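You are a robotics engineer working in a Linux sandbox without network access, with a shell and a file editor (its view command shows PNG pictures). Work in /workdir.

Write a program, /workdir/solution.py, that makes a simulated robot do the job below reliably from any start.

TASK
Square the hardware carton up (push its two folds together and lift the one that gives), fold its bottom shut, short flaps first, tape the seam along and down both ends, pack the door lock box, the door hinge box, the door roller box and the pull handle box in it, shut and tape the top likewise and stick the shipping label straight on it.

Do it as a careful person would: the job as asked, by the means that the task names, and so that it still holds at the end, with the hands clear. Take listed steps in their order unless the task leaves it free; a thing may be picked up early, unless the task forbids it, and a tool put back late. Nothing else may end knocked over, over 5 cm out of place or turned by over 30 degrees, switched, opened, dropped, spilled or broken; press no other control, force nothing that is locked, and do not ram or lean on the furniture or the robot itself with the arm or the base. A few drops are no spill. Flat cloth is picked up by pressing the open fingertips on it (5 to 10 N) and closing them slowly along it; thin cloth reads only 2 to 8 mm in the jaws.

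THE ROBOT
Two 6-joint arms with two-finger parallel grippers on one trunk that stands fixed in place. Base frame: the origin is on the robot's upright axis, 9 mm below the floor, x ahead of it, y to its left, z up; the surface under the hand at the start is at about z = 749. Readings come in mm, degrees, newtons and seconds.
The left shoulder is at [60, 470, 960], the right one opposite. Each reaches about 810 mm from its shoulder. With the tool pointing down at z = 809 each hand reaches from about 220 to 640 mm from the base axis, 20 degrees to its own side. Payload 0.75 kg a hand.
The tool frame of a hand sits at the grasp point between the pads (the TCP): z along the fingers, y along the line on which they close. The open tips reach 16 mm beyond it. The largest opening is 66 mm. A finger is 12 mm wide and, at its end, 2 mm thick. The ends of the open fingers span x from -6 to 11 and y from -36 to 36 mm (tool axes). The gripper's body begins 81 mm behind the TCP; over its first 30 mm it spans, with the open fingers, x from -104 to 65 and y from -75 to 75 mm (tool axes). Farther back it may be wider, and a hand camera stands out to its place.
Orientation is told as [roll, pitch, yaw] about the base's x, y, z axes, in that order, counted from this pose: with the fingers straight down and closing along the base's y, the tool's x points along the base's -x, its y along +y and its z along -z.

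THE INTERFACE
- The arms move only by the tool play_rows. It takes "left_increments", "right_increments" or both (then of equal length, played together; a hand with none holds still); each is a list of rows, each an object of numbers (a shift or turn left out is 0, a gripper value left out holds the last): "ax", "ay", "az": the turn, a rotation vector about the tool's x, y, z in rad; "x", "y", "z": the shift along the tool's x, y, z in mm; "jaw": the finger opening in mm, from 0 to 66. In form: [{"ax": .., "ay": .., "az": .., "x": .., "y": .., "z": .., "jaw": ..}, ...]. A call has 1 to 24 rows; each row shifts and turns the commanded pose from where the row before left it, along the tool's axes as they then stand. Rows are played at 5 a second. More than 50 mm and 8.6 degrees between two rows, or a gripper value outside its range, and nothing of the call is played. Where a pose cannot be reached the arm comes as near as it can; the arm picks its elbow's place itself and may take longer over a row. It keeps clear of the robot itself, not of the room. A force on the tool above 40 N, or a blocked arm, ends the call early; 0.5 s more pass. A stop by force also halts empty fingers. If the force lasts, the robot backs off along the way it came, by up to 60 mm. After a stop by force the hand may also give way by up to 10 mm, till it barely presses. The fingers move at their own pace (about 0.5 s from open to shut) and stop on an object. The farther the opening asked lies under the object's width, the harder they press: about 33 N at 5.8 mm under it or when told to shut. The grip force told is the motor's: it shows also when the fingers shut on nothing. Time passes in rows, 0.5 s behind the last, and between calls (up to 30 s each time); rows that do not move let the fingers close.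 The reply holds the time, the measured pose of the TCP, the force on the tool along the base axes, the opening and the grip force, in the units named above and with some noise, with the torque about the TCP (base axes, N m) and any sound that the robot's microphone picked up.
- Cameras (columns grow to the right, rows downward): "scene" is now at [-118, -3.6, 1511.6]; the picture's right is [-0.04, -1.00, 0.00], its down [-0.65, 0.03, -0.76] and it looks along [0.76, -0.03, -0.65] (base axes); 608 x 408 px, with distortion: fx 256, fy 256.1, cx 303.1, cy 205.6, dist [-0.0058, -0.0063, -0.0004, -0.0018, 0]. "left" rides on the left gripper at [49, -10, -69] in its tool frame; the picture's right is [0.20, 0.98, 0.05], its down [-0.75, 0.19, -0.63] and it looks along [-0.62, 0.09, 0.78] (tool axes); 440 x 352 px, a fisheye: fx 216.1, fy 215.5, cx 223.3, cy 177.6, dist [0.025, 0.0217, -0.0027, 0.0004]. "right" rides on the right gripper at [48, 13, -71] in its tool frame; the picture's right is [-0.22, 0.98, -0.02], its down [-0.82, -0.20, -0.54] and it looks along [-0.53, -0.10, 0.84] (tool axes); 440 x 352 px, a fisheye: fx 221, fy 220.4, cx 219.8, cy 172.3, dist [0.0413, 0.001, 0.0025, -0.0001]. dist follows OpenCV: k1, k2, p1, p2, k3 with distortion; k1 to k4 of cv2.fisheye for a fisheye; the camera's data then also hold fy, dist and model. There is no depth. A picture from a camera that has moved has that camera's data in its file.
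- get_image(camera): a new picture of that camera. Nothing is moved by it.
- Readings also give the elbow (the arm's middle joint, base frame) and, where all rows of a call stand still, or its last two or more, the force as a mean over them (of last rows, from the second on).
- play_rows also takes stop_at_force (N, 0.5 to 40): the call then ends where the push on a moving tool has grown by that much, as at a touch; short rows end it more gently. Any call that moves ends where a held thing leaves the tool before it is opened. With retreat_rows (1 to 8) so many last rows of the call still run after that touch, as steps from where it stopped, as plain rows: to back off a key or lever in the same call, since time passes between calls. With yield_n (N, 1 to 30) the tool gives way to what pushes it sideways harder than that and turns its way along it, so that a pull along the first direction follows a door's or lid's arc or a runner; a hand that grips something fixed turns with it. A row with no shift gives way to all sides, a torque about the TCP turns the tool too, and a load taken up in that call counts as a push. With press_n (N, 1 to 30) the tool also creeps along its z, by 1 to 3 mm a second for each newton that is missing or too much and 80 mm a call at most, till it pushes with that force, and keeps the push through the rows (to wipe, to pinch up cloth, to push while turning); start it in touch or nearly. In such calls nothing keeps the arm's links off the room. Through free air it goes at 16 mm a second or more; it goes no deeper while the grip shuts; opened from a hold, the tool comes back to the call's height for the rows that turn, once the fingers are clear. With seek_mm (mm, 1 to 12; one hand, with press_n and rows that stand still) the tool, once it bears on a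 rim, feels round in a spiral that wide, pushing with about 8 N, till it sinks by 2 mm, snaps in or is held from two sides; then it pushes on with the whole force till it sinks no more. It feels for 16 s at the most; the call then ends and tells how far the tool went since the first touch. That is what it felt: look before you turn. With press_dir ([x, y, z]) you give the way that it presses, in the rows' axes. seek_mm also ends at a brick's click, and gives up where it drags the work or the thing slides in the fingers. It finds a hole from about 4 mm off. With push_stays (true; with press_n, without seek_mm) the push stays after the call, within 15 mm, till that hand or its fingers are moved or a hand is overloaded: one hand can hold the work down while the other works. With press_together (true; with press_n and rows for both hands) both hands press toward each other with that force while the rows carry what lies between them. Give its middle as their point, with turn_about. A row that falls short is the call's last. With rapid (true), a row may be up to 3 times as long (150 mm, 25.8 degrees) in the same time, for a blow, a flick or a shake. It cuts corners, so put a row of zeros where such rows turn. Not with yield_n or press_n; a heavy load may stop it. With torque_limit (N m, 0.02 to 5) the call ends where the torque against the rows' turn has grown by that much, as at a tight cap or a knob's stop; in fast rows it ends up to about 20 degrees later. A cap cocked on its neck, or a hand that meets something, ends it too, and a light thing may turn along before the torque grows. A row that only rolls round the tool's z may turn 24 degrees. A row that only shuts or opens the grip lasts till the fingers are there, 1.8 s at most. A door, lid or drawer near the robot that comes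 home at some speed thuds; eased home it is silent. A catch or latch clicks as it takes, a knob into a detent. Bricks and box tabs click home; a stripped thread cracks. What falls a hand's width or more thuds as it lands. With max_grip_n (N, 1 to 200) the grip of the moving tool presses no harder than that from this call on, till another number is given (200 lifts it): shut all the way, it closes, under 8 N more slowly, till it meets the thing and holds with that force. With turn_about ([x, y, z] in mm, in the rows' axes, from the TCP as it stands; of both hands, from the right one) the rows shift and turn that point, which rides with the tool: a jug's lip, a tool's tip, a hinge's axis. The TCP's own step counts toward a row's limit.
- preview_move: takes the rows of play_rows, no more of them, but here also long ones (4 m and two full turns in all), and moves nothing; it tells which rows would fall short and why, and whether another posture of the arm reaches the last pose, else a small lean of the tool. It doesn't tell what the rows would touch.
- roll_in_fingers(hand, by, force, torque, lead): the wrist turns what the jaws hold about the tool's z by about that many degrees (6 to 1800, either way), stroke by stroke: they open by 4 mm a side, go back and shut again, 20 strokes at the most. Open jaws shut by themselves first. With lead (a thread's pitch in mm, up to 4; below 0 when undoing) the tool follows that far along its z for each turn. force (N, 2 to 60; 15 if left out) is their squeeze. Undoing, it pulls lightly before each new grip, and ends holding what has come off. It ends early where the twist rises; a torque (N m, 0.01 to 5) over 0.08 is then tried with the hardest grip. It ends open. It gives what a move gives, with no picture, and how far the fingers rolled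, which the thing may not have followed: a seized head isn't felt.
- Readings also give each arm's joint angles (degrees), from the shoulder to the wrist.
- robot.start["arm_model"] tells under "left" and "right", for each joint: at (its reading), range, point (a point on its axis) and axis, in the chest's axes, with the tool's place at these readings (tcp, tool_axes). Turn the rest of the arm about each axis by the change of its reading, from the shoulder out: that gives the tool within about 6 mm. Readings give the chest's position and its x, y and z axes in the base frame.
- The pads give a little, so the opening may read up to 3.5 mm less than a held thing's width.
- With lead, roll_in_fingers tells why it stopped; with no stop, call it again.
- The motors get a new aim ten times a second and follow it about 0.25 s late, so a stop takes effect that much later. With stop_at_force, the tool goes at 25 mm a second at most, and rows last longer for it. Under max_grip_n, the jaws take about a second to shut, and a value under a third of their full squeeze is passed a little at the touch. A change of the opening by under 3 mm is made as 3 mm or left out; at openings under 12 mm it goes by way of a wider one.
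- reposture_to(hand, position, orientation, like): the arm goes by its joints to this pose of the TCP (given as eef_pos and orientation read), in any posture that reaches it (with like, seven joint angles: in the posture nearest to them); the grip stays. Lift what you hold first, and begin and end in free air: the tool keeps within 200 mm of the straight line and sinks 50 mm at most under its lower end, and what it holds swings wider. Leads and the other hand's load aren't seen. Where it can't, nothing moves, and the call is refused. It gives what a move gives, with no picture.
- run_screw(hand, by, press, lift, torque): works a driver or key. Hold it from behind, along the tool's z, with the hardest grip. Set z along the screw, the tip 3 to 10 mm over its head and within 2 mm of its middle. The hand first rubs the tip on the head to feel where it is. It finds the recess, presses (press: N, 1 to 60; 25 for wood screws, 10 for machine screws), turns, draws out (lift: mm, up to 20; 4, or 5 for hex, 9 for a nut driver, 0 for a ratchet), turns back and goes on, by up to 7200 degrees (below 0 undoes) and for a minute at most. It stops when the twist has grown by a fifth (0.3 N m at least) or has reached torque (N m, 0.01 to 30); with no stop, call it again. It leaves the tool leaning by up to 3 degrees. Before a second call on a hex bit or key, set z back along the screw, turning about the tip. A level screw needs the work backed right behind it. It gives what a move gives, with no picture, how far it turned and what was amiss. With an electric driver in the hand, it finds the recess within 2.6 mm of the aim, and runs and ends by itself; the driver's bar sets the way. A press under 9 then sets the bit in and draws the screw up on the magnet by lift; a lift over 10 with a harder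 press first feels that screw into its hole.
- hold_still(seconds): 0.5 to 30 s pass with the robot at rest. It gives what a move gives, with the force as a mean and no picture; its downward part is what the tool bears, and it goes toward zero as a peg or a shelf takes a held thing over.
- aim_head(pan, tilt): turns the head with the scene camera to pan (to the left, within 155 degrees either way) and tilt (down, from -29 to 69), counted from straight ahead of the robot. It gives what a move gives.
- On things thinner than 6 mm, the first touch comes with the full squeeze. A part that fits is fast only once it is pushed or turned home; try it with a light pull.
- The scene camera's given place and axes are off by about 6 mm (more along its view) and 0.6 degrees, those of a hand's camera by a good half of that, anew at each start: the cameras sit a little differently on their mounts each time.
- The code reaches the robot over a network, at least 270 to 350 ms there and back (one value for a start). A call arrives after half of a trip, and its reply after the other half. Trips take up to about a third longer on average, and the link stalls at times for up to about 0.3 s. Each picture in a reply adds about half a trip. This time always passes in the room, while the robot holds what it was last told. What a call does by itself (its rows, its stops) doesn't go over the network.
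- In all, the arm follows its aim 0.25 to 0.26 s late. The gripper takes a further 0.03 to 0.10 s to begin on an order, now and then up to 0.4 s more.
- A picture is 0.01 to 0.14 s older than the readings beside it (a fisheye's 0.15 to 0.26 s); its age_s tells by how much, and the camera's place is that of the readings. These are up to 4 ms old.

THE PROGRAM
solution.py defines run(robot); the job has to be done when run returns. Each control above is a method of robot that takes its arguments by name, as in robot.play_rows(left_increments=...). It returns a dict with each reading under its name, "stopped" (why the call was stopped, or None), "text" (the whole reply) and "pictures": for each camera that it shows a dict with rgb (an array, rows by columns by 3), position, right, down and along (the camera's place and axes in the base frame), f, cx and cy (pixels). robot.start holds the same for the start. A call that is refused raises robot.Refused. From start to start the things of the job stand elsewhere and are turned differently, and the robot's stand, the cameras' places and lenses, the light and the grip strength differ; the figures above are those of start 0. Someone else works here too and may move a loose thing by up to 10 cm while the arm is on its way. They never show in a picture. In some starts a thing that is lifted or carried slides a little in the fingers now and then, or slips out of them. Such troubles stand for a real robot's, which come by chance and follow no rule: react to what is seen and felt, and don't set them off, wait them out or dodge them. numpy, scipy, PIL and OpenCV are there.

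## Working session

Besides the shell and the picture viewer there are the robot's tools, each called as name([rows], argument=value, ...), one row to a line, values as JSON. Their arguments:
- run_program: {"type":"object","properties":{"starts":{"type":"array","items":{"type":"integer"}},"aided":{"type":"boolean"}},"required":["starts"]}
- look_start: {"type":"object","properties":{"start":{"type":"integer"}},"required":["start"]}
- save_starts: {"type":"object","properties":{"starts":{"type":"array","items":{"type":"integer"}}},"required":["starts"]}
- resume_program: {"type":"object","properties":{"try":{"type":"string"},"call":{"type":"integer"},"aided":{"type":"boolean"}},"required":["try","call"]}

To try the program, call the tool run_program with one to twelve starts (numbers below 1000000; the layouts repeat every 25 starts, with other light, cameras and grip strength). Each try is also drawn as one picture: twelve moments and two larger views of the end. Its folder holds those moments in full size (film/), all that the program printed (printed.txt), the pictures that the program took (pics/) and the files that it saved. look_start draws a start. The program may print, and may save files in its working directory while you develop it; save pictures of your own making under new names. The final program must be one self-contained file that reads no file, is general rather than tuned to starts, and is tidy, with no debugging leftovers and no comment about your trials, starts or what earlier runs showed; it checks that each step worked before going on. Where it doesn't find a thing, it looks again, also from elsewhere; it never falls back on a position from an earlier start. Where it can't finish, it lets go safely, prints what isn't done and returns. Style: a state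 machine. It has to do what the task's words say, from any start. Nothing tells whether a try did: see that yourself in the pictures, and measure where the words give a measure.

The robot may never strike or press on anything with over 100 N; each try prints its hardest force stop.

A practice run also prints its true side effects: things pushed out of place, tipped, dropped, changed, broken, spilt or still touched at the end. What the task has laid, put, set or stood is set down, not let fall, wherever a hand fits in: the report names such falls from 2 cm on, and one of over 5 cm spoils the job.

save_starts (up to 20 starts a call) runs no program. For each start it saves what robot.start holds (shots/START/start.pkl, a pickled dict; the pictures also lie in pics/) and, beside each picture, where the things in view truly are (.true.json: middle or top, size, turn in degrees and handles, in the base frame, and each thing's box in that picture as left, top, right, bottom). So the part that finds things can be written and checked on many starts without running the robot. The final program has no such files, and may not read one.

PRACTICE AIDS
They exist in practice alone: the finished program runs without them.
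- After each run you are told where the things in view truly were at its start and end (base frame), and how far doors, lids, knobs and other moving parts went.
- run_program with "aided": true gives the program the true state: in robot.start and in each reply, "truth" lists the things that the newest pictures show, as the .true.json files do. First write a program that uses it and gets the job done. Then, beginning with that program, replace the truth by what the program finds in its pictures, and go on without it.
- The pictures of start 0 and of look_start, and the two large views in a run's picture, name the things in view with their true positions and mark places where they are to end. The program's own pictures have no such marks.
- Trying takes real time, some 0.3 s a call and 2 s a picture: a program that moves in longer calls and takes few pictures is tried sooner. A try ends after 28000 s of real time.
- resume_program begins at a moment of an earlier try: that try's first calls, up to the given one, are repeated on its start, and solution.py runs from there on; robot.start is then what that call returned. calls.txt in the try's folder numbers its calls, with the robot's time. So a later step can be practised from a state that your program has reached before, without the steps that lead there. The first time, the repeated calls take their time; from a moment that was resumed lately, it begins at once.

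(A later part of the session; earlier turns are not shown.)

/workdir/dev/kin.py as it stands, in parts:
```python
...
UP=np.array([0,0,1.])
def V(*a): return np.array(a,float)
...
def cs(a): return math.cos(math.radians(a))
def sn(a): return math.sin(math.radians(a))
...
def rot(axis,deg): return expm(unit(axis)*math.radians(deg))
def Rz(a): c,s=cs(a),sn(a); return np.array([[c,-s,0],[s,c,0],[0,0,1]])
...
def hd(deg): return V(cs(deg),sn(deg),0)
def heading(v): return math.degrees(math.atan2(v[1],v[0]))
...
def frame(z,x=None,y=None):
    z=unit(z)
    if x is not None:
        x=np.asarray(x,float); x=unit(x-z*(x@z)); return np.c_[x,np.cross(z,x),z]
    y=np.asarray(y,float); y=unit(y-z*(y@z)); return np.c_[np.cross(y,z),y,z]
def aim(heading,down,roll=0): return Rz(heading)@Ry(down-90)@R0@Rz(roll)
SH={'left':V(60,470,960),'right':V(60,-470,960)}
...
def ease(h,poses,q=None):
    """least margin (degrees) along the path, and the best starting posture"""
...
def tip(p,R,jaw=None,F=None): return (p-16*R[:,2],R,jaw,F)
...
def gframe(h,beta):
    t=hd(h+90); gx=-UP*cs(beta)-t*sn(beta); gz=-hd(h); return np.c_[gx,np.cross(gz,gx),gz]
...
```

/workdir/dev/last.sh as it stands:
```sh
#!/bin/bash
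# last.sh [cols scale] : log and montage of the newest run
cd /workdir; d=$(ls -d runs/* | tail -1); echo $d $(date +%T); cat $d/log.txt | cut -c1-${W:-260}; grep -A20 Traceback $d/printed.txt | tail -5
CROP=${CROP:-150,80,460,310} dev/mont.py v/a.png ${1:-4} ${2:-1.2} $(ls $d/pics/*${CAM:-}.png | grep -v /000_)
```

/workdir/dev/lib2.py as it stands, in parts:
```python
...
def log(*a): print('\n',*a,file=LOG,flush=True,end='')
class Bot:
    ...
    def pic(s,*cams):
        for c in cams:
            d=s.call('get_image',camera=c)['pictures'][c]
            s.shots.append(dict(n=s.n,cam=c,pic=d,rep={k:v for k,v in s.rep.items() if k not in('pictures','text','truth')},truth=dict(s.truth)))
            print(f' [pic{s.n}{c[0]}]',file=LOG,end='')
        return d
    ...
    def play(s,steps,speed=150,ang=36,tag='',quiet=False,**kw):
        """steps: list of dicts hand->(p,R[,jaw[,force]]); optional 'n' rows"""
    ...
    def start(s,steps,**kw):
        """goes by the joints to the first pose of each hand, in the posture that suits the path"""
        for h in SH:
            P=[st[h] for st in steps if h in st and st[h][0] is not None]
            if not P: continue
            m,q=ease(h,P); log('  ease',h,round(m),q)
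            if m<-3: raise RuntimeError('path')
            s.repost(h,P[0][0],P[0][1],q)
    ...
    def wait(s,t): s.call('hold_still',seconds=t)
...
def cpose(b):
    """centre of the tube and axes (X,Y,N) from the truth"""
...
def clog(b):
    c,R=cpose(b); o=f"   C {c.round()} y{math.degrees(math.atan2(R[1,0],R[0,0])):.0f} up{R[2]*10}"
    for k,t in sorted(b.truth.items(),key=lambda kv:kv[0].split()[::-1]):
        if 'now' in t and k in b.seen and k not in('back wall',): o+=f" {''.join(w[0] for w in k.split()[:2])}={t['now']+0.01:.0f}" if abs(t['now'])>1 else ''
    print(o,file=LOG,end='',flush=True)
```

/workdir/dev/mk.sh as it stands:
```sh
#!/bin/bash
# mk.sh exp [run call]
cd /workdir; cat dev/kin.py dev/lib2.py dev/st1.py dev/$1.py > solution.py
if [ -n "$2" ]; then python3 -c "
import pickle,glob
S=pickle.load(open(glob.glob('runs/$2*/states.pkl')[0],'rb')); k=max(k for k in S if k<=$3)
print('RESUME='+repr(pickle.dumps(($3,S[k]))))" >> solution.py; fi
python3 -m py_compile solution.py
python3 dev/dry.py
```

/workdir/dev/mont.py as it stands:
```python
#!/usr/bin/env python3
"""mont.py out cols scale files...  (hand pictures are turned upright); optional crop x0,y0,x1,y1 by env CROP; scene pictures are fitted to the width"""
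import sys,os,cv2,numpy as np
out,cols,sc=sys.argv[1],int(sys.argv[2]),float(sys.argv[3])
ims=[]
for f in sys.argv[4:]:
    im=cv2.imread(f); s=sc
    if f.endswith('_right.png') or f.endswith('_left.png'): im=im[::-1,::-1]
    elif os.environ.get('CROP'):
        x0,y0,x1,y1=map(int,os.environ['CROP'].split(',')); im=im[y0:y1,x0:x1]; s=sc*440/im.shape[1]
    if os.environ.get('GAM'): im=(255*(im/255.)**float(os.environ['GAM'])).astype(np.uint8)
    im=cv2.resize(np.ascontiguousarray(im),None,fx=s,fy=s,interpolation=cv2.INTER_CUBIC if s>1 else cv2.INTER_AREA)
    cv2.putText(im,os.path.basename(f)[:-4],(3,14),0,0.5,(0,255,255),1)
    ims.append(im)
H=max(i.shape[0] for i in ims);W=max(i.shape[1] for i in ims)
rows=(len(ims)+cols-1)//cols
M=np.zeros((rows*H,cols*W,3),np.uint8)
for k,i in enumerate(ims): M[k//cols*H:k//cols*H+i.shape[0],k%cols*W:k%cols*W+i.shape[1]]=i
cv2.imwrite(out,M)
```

resume_program(try="023_start7", call=13, aided=true)

```text
start 7: the program ran to its end; ended at 63 s after 16 calls; force stops 0; side effects: hp carton right is still touched; hp carton left is still touched; hp carton right bottom is still touched; picture: runs/024_start7/film.png
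truly, at the start (base frame, mm): hardware carton middle [399.0, 17.0, 751.0], turned -87.0 degrees; door lock box middle [693.0, 240.0, 769.0], turned 177.0 degrees; hardware carton inside top [354.0, 15.0, 828.0], turned -87.0 degrees; door hinge box middle [576.0, 241.0, 765.0], turned 81.0 degrees; door roller box middle [345.0, 280.0, 770.0], turned -104.0 degrees; pull handle box middle [482.0, 303.0, 764.0], turned 116.0 degrees; shipping label middle [639.0, -331.0, 825.0], turned -88.0 degrees; hardware carton back bottom flap middle [317.0, -136.0, 760.0], turned to 0.0 degrees (shut 90.0, open 0.0); hardware carton front bottom flap middle [310.0, 13.0, 751.0], turned to 0.0 degrees (shut 90.0, open 0.0); hardware carton left bottom flap middle [312.0, 44.0, 758.0], turned to 0.0 degrees (shut 90.0, open 0.0); hardware carton left wall middle [397.0, 48.0, 758.0], turned to 2.0 degrees (shut 90.0, open 0.0); hardware carton back wall middle [406.0, -132.0, 760.0], turned to 178.0 degrees (shut 90.0, open 0.0); hardware carton left top flap middle [482.0, 52.0, 758.0], turned to 0.0 degrees (shut 90.0, open 0.0); hardware carton back top flap middle [494.0, -128.0, 760.0], turned to 0.0 degrees (shut 90.0, open 0.0); hardware carton front top flap middle [487.0, 22.0, 751.0], turned to 0.0 degrees (shut 90.0, open 0.0)
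truly, at the end (base frame, mm): hardware carton middle [505.0, 16.0, 798.0], turned -83.0 degrees; door lock box middle [693.0, 240.0, 769.0], turned 177.0 degrees; hardware carton inside top [457.0, 45.0, 867.0], turned -83.0 degrees; door hinge box middle [576.0, 241.0, 765.0], turned 81.0 degrees; door roller box middle [345.0, 280.0, 770.0], turned -104.0 degrees; pull handle box middle [482.0, 303.0, 764.0], turned 116.0 degrees; shipping label middle [639.0, -331.0, 825.0], turned -88.0 degrees; hardware carton left wall middle [495.0, 98.0, 827.0], turned to 52.8 degrees (shut 90.0, open 0.0); hardware carton left bottom flap middle [411.0, 88.0, 827.0], turned to 0.2 degrees (shut 90.0, open 0.0); hardware carton right wall middle [518.0, -92.0, 921.0], turned to 52.8 degrees (shut 90.0, open 0.0); hardware carton right bottom flap middle [434.0, -101.0, 921.0], turned to 1.5 degrees (shut 90.0, open 0.0); hardware carton left top flap middle [580.0, 108.0, 827.0], turned to 0.0 degrees (shut 90.0, open 0.0); hardware carton front bottom flap middle [417.0, 5.0, 798.0], turned to -0.0 degrees (shut 90.0, open 0.0); hardware carton back wall middle [508.0, -9.0, 949.0], turned to 127.2 degrees (shut 90.0, open 0.0); hardware carton right top flap middle [602.0, -82.0, 921.0], turned to -0.0 degrees (shut 90.0, open 0.0); hardware carton back bottom flap middle [420.0, -20.0, 949.0], turned to 0.0 degrees (shut 90.0, open 0.0)
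truly, parts that move: hardware carton back bottom flap turns from 90 (shut) to 0 (open) degrees: 0 at the start, 0 to 0 on the way, 0 at the end; hardware carton front bottom flap turns from 90 (shut) to 0 (open) degrees: 0 at the start, 0 to 0 on the way, -0 at the end; hardware carton left bottom flap turns from 90 (shut) to 0 (open) degrees: 0 at the start, 0 to 0.2 on the way, 0.2 at the end; hardware carton left wall turns from 90 (shut) to 0 (open) degrees: 2 at the start, 2 to 133.5 on the way, 52.8 at the end; hardware carton back wall turns from 90 (shut) to 0 (open) degrees: 178 at the start, 46.5 to 178 on the way, 127.2 at the end; hardware carton left top flap turns from 90 (shut) to 0 (open) degrees: 0 at the start, 0 to 0 on the way, 0 at the end; hardware carton back top flap turns from 90 (shut) to 0 (open) degrees: 0 at the start, 0 to 0 on the way, 0 at the end; hardware carton front top flap turns from 90 (shut) to 0 (open) degrees: 0 at the start, 0 to 0 on the way, 0 at the end
```

```bash
cd /workdir && CROP=160,80,440,290 dev/last.sh 3 1
```

```text
runs/024_start7 22:46:20

 #14  |l 492,164,834 e0,0,0 F-7,5,4 P0,0,0 g65.9 |r 491,-138,836 e1,-2,1 F-6,-5,5 P8,7,-3 g65.9   C [497.  14. 828.] y-90 up[ 0. -0. 10.] lw=89
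 #15  |l 491,155,834 e0,1,-1 F-6,4,3 P0,0,-1 g65.9 |r 489,-126,836 e-1,-1,0 F-6,-4,4 P3,2,0 g65.9   C [497.  14. 828.] y-90 up[ 0. -0. 10.] lw=89
 #16  |l 491,150,835 e0,0,0 F-6,4,4 P4,-3,-1 g65.9 |r 490,-122,836 e1,-1,1 F-7,-6,4 P5,5,-1 g65.9   C [497.  14. 828.] y-90 up[ 0. -0. 10.] lw=89
 #17  |l 492,144,834 e1,0,0 F-7,5,4 P2,-2,0 g65.9 |r 490,-116,836 e0,0,1 F-6,-5,4 P2,2,0 g65.9   C [497.  14. 828.] y-90 up[ 0. -0. 10.] lw=89
 #18  |l 491,139,834 e0,0,0 F-7,4,4 P2,-1,0 g65.9 |r 490,-111,836 e0,0,1 F-7,-5,4 P1,1,1 g65.9   C [497.  14. 828.] y-90 up[ 0. -0. 10.] lw=88 [pic19s] [pic20l] [pic21r]
 #22  |l 489,137,835 e-2,-3,0 F-5,5,5 P-5,3,3 g65.9 |r 489,-108,837 e-1,3,2 F-4,-4,5 P-8,-6,3 g65.9   C [497.  14. 828.] y-90 up[ 0. -0. 10.] lw=85 rw=85
 #23  |l 489,136,834 e-2,-3,0 F-6,6,4 P-5,2,2 g65.9 |r 488,-108,836 e-2,3,1 F-6,-7,3 P-5,-3,2 g65.9   C [498.  14. 828.] y-90 up[ 0. -0. 10.] lw=85 rw=85
 #24  |l 489,136,835 e-2,-4,0 F-7,9,3 P-5,2,1 g65.9 |r 488,-108,834 e-2,3,-1 F-6,-7,4 P-3,-1,1 g65.9   C [503.  15. 828.] y-87 up[ 0.  0. 10.] lw=85 rw=85
 #25  |l 489,135,834 e-2,-4,-1 F-3,9,4 P-3,-1,2 g65.9 |r 487,-108,834 e-3,3,-1 F-4,-8,1 P-1,2,1 g65.9   C [503.  15. 828.] y-87 up[ 0. -0. 10.] lw=85 rw=85
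 #26  |l 474,116,836 e-17,-23,1 F-6,5,4 P-3,1,1 g65.9 |r 472,-88,836 e-18,22,0 F-6,-5,2 P-3,-2,4 g65.9   C [501.  51. 867.] y-83 up[ 4.4 -0.   9. ] rb=2 lw=53 rw=53 [pic27s] [pic28l] [pic29r]
```

View /workdir/v/a.png

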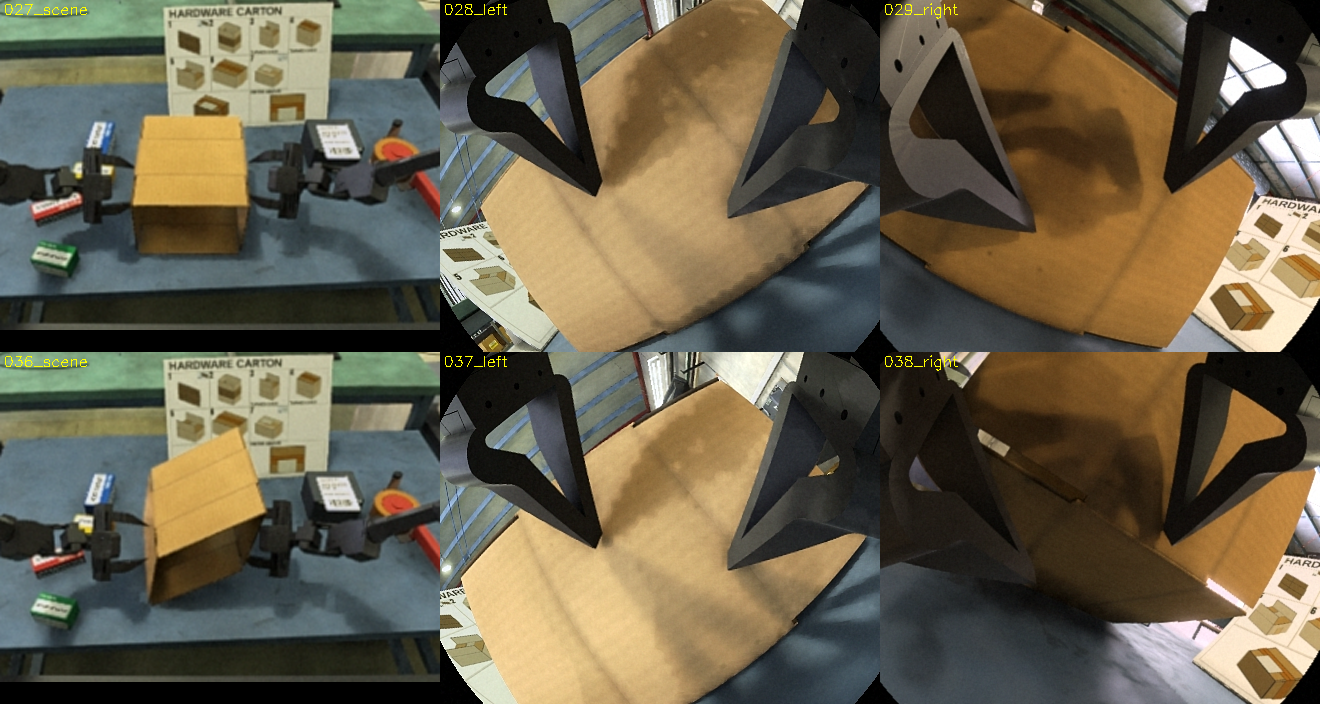

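```bash
cd /workdir && cat >> dev/st1.py <<'E'
def standup(b,c1,yaw1):
    c,C=cpose(b); X,Y,N=C.T; yaw=heading(X); H='left'
    g=V(0,-105,77); Q=frame([1,1,0],x=[1,-1,0])
    def hold(c,C,out=0,jaw=None,Q=Q): return {H:(c+C@(g-Q[:,2]*out),C@Q,jaw)}
    best=None
    for Q in (Q,Q@Rz(180)):
        s0=[hold(c,C,70,40,Q),{**hold(c,C,0,40,Q),'speed':60},{**hold(c,C,0,0,Q),'n':4}]; st=[]
        for t in np.linspace(0,1,8)[1:]:
            p=c+(c1-c)*t; p[2]=750+78.5*cs(90*t)+126.5*sn(90*t)+8; C1=Rz((yaw1-yaw)*t)@rot(X,-90*t)@C; st.append(hold(p,C1,Q=Q))
        m=ease(H,[s[H] for s in s0+st])[0]; log('ease',m)
        if best is None or m>best[0]: best=(m,s0,st,Q)
    m,s0,st,Q=best
    b.start(s0+st); b.play(s0); clog(b); b.pic('scene',H)
    b.play(st[:4]); clog(b); b.play(st[4:]); clog(b); b.pic('scene')
    b.play([hold(c1,C1,Q=Q)],speed=30); clog(b)
    b.play([{**hold(c1,C1,0,40,Q),'n':3},hold(c1+UP*30,C1,60,Q=Q)]); clog(b)
def standing(b):
    c,C=cpose(b); yaw=heading(C[:,0]); return c,yaw,hd(yaw),hd(yaw+90)
def shorts(b,top=138):
    c,yaw,X,Y=standing(b)
    def at(a,r=55,out=0,up=0): return {h:tip(c-s*X*(107-r*sn(a)+(9+out)*max(0,cs(a)))+UP*(47+r*cs(a)+5+up),aim(yaw+90-90*s,70,180),0) for h,s in (('left',1),('right',-1))}
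    s0=[at(0,out=25,up=60),at(0,out=20)]; st=[at(a) for a in (20,45,70,90,110,top)]
    b.start(s0+st); b.play(s0); b.play(st[:2],speed=60); clog(b); b.play(st[2:4],speed=60); clog(b); b.play(st[4:],speed=60); clog(b); b.pic('scene'); b.wait(6)
    b.play([at(110),at(90,up=40),at(60,up=90)],speed=80); clog(b); b.pic('scene')
def longs(b):
    c,yaw,X,Y=standing(b)
    def at(a,r=50,out=0,up=0): return {h:tip(c+s*Y*(77-r*sn(a)+(9+out)*max(0,cs(a)))+UP*(50.5+r*cs(a)+8+up),aim(yaw-90*s,55,180),66) for h,s in (('left',1),('right',-1))}
    s0=[at(0,out=25,up=60),at(0,out=20)]; st=[at(a) for a in (20,45,70,90)]
    b.start(s0+st); b.play(s0); b.play(st[:2],speed=60); clog(b); b.play(st[2:],speed=60); clog(b); b.pic('scene'); b.wait(6)
    b.play([at(45,70),at(20,out=40,up=60)],speed=80); clog(b); b.pic('scene')
E
cat > dev/e6.py <<'E'
def main(b):
    standup(b,V(370,-40,876.5),-35); shorts(b); longs(b)
E
dev/mk.sh e6 023 11; cat > /tmp/t.py <<'E'
import sys; sys.path.insert(0,'/workdir/dev')
from kin import *
for c in ((370,-40),(340,0),(400,0),(400,-70)):
 for yaw in (0,-20,-35,-50,-70):
  C=V(*c,876.5);X=hd(yaw);Y=hd(yaw+90); o=[]
  def at(a,r=55,out=0,up=0): return {h:tip(C-s*X*(107-r*sn(a)+(9+out)*max(0,cs(a)))+UP*(47+r*cs(a)+5+up),aim(yaw+90-90*s,70,180),0) for h,s in (('left',1),('right',-1))}
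  st=[at(0,out=20)]+[at(a) for a in (45,90,138)]; o.append([round(ease(h,[s[h] for s in st])[0]) for h in SH])
  for dn,rl in ((55,180),(40,0)):
   def at(a,r=50,out=0,up=0): return {h:tip(C+s*Y*(77-r*sn(a)+(9+out)*max(0,cs(a)))+UP*(50.5+r*cs(a)+8+up),aim(yaw-90*s,dn,rl),66) for h,s in (('left',1),('right',-1))}
   st=[at(0,out=20)]+[at(a) for a in (45,90)]; o.append([round(ease(h,[s[h] for s in st])[0]) for h in SH])
  print(c,yaw,o)
E
python3 /tmp/t.py
```

```text
Traceback (most recent call last):
  File "/workdir/dev/dry.py", line 29, in <module>
    try: G['run'](Fake())
  File "/workdir/solution.py", line 196, in run
    try: main(b)
  File "/workdir/solution.py", line 288, in main
    standup(b,V(370,-40,876.5),-35); shorts(b); longs(b)
  File "/workdir/solution.py", line 285, in longs
    b.start(s0+st); b.play(s0); b.play(st[:2],speed=60); clog(b); b.play(st[2:],speed=60); clog(b); b.pic('scene'); b.wait(6)
  File "/workdir/solution.py", line 178, in start
    if m<-3: raise RuntimeError('path')
RuntimeError: path

 ease 24.72016712599509
 ease 13.105713239158945
   ease left 25 [ 61.6  30.4 130.8  17.2 -72.   84.5]
   ease left 19 [ 28.8  29.7  59.   17.7  81.8 117.5]
   ease right 12 [ 31.7  33.1  53.4  17.   83.  121.4]
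 #29 right far |l 501,85,1026 e3,1,13 F1,0,0 P1,-1,-6 g65.9 |r 497,-55,1013 e0,0,0 F0,0,1 P0,0,0 g65.9 <<>>   
   ease left -999 None
(370, -40) 0 [[14, -999], [37, 41], [33, 37]]
(370, -40) -20 [[28, -999], [26, 27], [33, 14]]
(370, -40) -35 [[29, -999], [11, -3], [15, -2]]
(370, -40) -50 [[8, 17], [-999, 26], [-999, 12]]
(370, -40) -70 [[12, 34], [-999, 40], [-999, 35]]
(340, 0) 0 [[28, -999], [38, 38], [31, 31]]
(340, 0) -20 [[39, -999], [38, 20], [43, 8]]
(340, 0) -35 [[32, -999], [27, 5], [30, 1]]
(340, 0) -50 [[10, 18], [4, 30], [5, 18]]
(340, 0) -70 [[12, 33], [-999, 44], [-999, 40]]
(400, 0) 0 [[23, -999], [39, 39], [37, 37]]
(400, 0) -20 [[34, -999], [27, 28], [33, 15]]
(400, 0) -35 [[23, -999], [9, -3], [13, 2]]
(400, 0) -50 [[1, -999], [-999, 25], [-999, 13]]
(400, 0) -70 [[19, 22], [-999, 39], [-999, 35]]
(400, -70) 0 [[-99, -999], [26, 45], [36, 41]]
(400, -70) -20 [[16, -999], [11, 30], [21, 19]]
(400, -70) -35 [[22, -999], [-999, 8], [-999, 2]]
(400, -70) -50 [[6, 13], [-999, 18], [-999, 6]]
(400, -70) -70 [[12, 33], [-999, 36], [-999, 30]]
```

```bash
cd /workdir && cat > /tmp/t.py <<'E'
import sys; sys.path.insert(0,'/workdir/dev')
from kin import *
def hold(phi,rev):
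    z=V(sn(phi),0,-cs(phi)); return V(-190,33,0),frame(z,x=V(1 if rev else -1,0,0))
for c in ((370,-40),(340,0),(400,0)):
 for yaw in (0,-20,-35,-50,-70,-85):
  o=[]
  for phi,rev in ((40,0),(10,0),(40,1),(10,1)):
    of,Q=hold(phi,rev); m=[]
    for be in (0,20):
      mm=[]
      for top in (929,855):
        X=hd(yaw); C=V(*c,top); P=[]
        for x,z,b in ((140,-50,0),(121,12,0),(60,12,be),(-121,12,be),(-121,-50,be),(-150,-50,-10)):
            G=gframe(yaw+90,b); P.append((C+X*x+UP*z+G@of,G@Q))
        mm.append(ease('right',P)[0])
      m.append(max(-99,round(min(mm))))
    o.append(m)
  print(c,yaw,o)
E
python3 /tmp/t.py
```

```text
(370, -40) 0 [[-99, -99], [20, 20], [-99, -99], [20, 20]]
(370, -40) -20 [[9, -51], [7, -42], [10, 8], [7, 4]]
(370, -40) -35 [[-34, -60], [-61, -83], [7, 7], [3, 4]]
(370, -40) -50 [[-52, -60], [-81, -96], [10, 10], [3, 4]]
(370, -40) -70 [[17, -99], [25, 19], [17, -99], [25, 19]]
(370, -40) -85 [[-99, -99], [23, -99], [-99, -99], [23, -99]]
(340, 0) 0 [[-99, -99], [22, 15], [-99, -99], [22, 15]]
(340, 0) -20 [[-2, -52], [-1, -63], [10, 9], [3, 4]]
(340, 0) -35 [[-41, -60], [-73, -89], [10, 10], [3, 3]]
(340, 0) -50 [[-3, -3], [-3, -3], [9, -1], [4, 4]]
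(340, 0) -70 [[5, -99], [29, 2], [5, -99], [29, 2]]
(340, 0) -85 [[-99, -99], [10, -99], [-99, -99], [10, -99]]
(400, 0) 0 [[-99, -99], [-1, -1], [-99, -99], [-1, -1]]
(400, 0) -20 [[5, -40], [7, -34], [5, 5], [7, 3]]
(400, 0) -35 [[-27, -52], [-66, -86], [11, 11], [1, 1]]
(400, 0) -50 [[-46, -99], [-87, -99], [12, -99], [2, 2]]
(400, 0) -70 [[-99, -99], [25, -4], [-99, -99], [25, -4]]
(400, 0) -85 [[-99, -99], [4, -99], [-99, -99], [4, -99]]
```

```bash
cd /workdir && ls && ls dev runs && cat dev/kin.py
```

```text
__pycache__
dev
pics
runs
shots
solution.py
start0
v
dev:
an1.py
camlib.py
dry.py
e1.py
e2.py
e3.py
e4.py
e5.py
e6.py
fitk.py
fitk2.py
fitk3.py
fitk4.py
kin.py
last.sh
lay.py
lib0.py
lib1.py
lib2.py
mk.sh
mont.py
orth.py
st1.py
t1.py
truepose.py

runs:
002_start2
003_start0
004_start0
005_start7
006_start7
007_start7
008_start5
008_start7
009_start7
010_start7
011_start7
012_start7
013_start7
014_start7
015_start7
016_start5
017_start5
018_start5
019_start5
020_start5
021_start7
022_start7
023_start7
024_start7
import math, time, pickle, json
import numpy as np, cv2
from scipy.spatial.transform import Rotation as Rot
np.set_printoptions(precision=1,suppress=True,linewidth=200)
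R0=np.diag([-1.,1.,-1.])
UP=np.array([0,0,1.])
def V(*a): return np.array(a,float)
def unit(v): v=np.asarray(v,float); return v/np.linalg.norm(v)
def cs(a): return math.cos(math.radians(a))
def sn(a): return math.sin(math.radians(a))
def expm(v): return cv2.Rodrigues(np.asarray(v,float))[0]
def logm(R): return Rot.from_matrix(R).as_rotvec()
def rot(axis,deg): return expm(unit(axis)*math.radians(deg))
def Rz(a): c,s=cs(a),sn(a); return np.array([[c,-s,0],[s,c,0],[0,0,1]])
def Ry(a): c,s=cs(a),sn(a); return np.array([[c,0,s],[0,1,0],[-s,0,c]])
def hd(deg): return V(cs(deg),sn(deg),0)
def heading(v): return math.degrees(math.atan2(v[1],v[0]))
def wrap(a): return (a+180)%360-180
def rpy(r,p,y): return Rot.from_euler('xyz',[r,p,y],degrees=True).as_matrix()@R0
def frame(z,x=None,y=None):
    z=unit(z)
    if x is not None:
        x=np.asarray(x,float); x=unit(x-z*(x@z)); return np.c_[x,np.cross(z,x),z]
    y=np.asarray(y,float); y=unit(y-z*(y@z)); return np.c_[np.cross(y,z),y,z]
def aim(heading,down,roll=0): return Rz(heading)@Ry(down-90)@R0@Rz(roll)
SH={'left':V(60,470,960),'right':V(60,-470,960)}
SG={'left':V(-1,1,1,-1,1,-1),'right':np.ones(6)}
QLO=V(-175,-104,2,-175,-105,-175); QHI=V(175,70,178,175,126,175)
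L1=math.hypot(59.55,300); A1=math.degrees(math.atan2(59.55,300)); L2=300.; L3=199.75
def fk(h,q):
    q=q*SG[h]
    Ru=Rz(q[0])@Ry(q[1]); Rf=Ru@Ry(q[2]); R=Rf@Rz(q[3])@Ry(q[4])@Rz(q[5])
    return SH[h]+Ru@V(59.55,0,300)+Rf[:,2]*L2+R[:,2]*L3,R
def iks(h,p,R):
    w=p-R[:,2]*L3-SH[h]; r=math.hypot(w[0],w[1]); d=math.hypot(r,w[2])
    if d>L1+L2-0.5 or d<60: return []
    q0=heading(w); b=math.degrees(math.acos((d*d-L1*L1-L2*L2)/(2*L1*L2)))
    a=math.degrees(math.atan2(r,w[2])-math.atan2(L2*sn(b),L1+L2*cs(b)))
    q1=a-A1;q2=b+A1
    M=(Rz(q0)@Ry(q1+q2)).T@R
    q4=math.degrees(math.acos(max(-1,min(1,M[2,2])))); q3=heading(M[:,2]); q5=math.degrees(math.atan2(M[2,1],-M[2,0]))
    return [wrap(q)*SG[h] for q in (V(q0,q1,q2,q3,q4,q5),V(q0,q1,q2,q3+180,-q4,q5+180))]
def ikn(h,p,R,near):
    s=[near+wrap(q-near) for q in iks(h,p,R)]
    return min(s,key=lambda q:abs(q-near).sum()) if s else None
KP=np.radians(V(43,265,227,78,37,10.4))   # Nm per degree
SAG=V(0,.1,.11,.45,.22,0); FRIC=V(.27,.64,.55,.2,.17,.36)
def chain(h,q):
    q=q*SG[h]
    Rw=Rz(q[0]); Ru=Rw@Ry(q[1]); e=SH[h]+Ru@V(59.55,0,300)
    Rf=Ru@Ry(q[2]); w=e+Rf[:,2]*L2; Rr=Rf@Rz(q[3]); Rp=Rr@Ry(q[4]); R=Rp@Rz(q[5])
    ax=np.array([UP,Rw[:,1],Rw[:,1],Rf[:,2],Rr[:,1],R[:,2]])*SG[h][:,None]; pt=np.array([SH[h],SH[h],e,w,w,w])
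    ms=[(1,.7986,SH[h]+Ru@V(20.7,0,226.5)),(2,.7926,e+Rf@V(0,0,105.7)),(3,.3222,e+Rr@V(0,6.8,251.3)),(4,.4148,w+Rp@V(-10.6,0,46.7)),(5,.846,w+R@V(-18.2,0,110))]
    tau=np.zeros(6)
    for k,m,c in ms: d=(c-pt[:k+1])/1000; tau[:k+1]+=9.81*m*(ax[:k+1,1]*d[:,0]-ax[:k+1,0]*d[:,1])
    return np.r_[np.cross(ax,(w+R[:,2]*L3-pt)/1000).T,ax.T],tau
def margin(q): return min((q-QLO).min(),(QHI-q).min(),(q[2]-28)*.7,abs(q[4])-6)
def between(a,b,t): return a[0]+(b[0]-a[0])*t,a[1]@expm(logm(a[1].T@b[1])*t)
def ease(h,poses,q=None):
    """least margin (degrees) along the path, and the best starting posture"""
    dense=[poses[0][:2]]
    for a,b in zip(poses,poses[1:]):
        n=1+int(max(np.linalg.norm(a[0]-b[0])/40,np.linalg.norm(logm(a[1].T@b[1]))/.2))
        dense+=[between(a,b,(i+1)/n) for i in range(n)]
    best=(-999,None)
    for q0 in ([q] if q is not None else iks(h,*dense[0])):
        m=99; qq=q0
        for p,R in dense:
            qq=ikn(h,p,R,qq)
            if qq is None: m=-99; break
            m=min(m,margin(qq))
        if m>best[0]: best=(m,q0)
    return best
def tip(p,R,jaw=None,F=None): return (p-16*R[:,2],R,jaw,F)
def pad(p,R,F=None): return tip(p+np.sign(R[2,1])*33*R[:,1],R,66,F)
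def squeeze(c,X,d,out=0,F=0,tau=38):
    return {h:tip(c-s*X*(108.5+4+out),frame(s*X*cs(tau)-d*sn(tau),x=-d),66,s*X*F) for h,s in (('left',1),('right',-1))}
ROLLER=V(141,-50,0)
def gframe(h,beta):
    t=hd(h+90); gx=-UP*cs(beta)-t*sn(beta); gz=-hd(h); return np.c_[gx,np.cross(gz,gx),gz]
def okq(q,m=0): return bool(np.all(q>=QLO+m) and np.all(q<=QHI-m))
```

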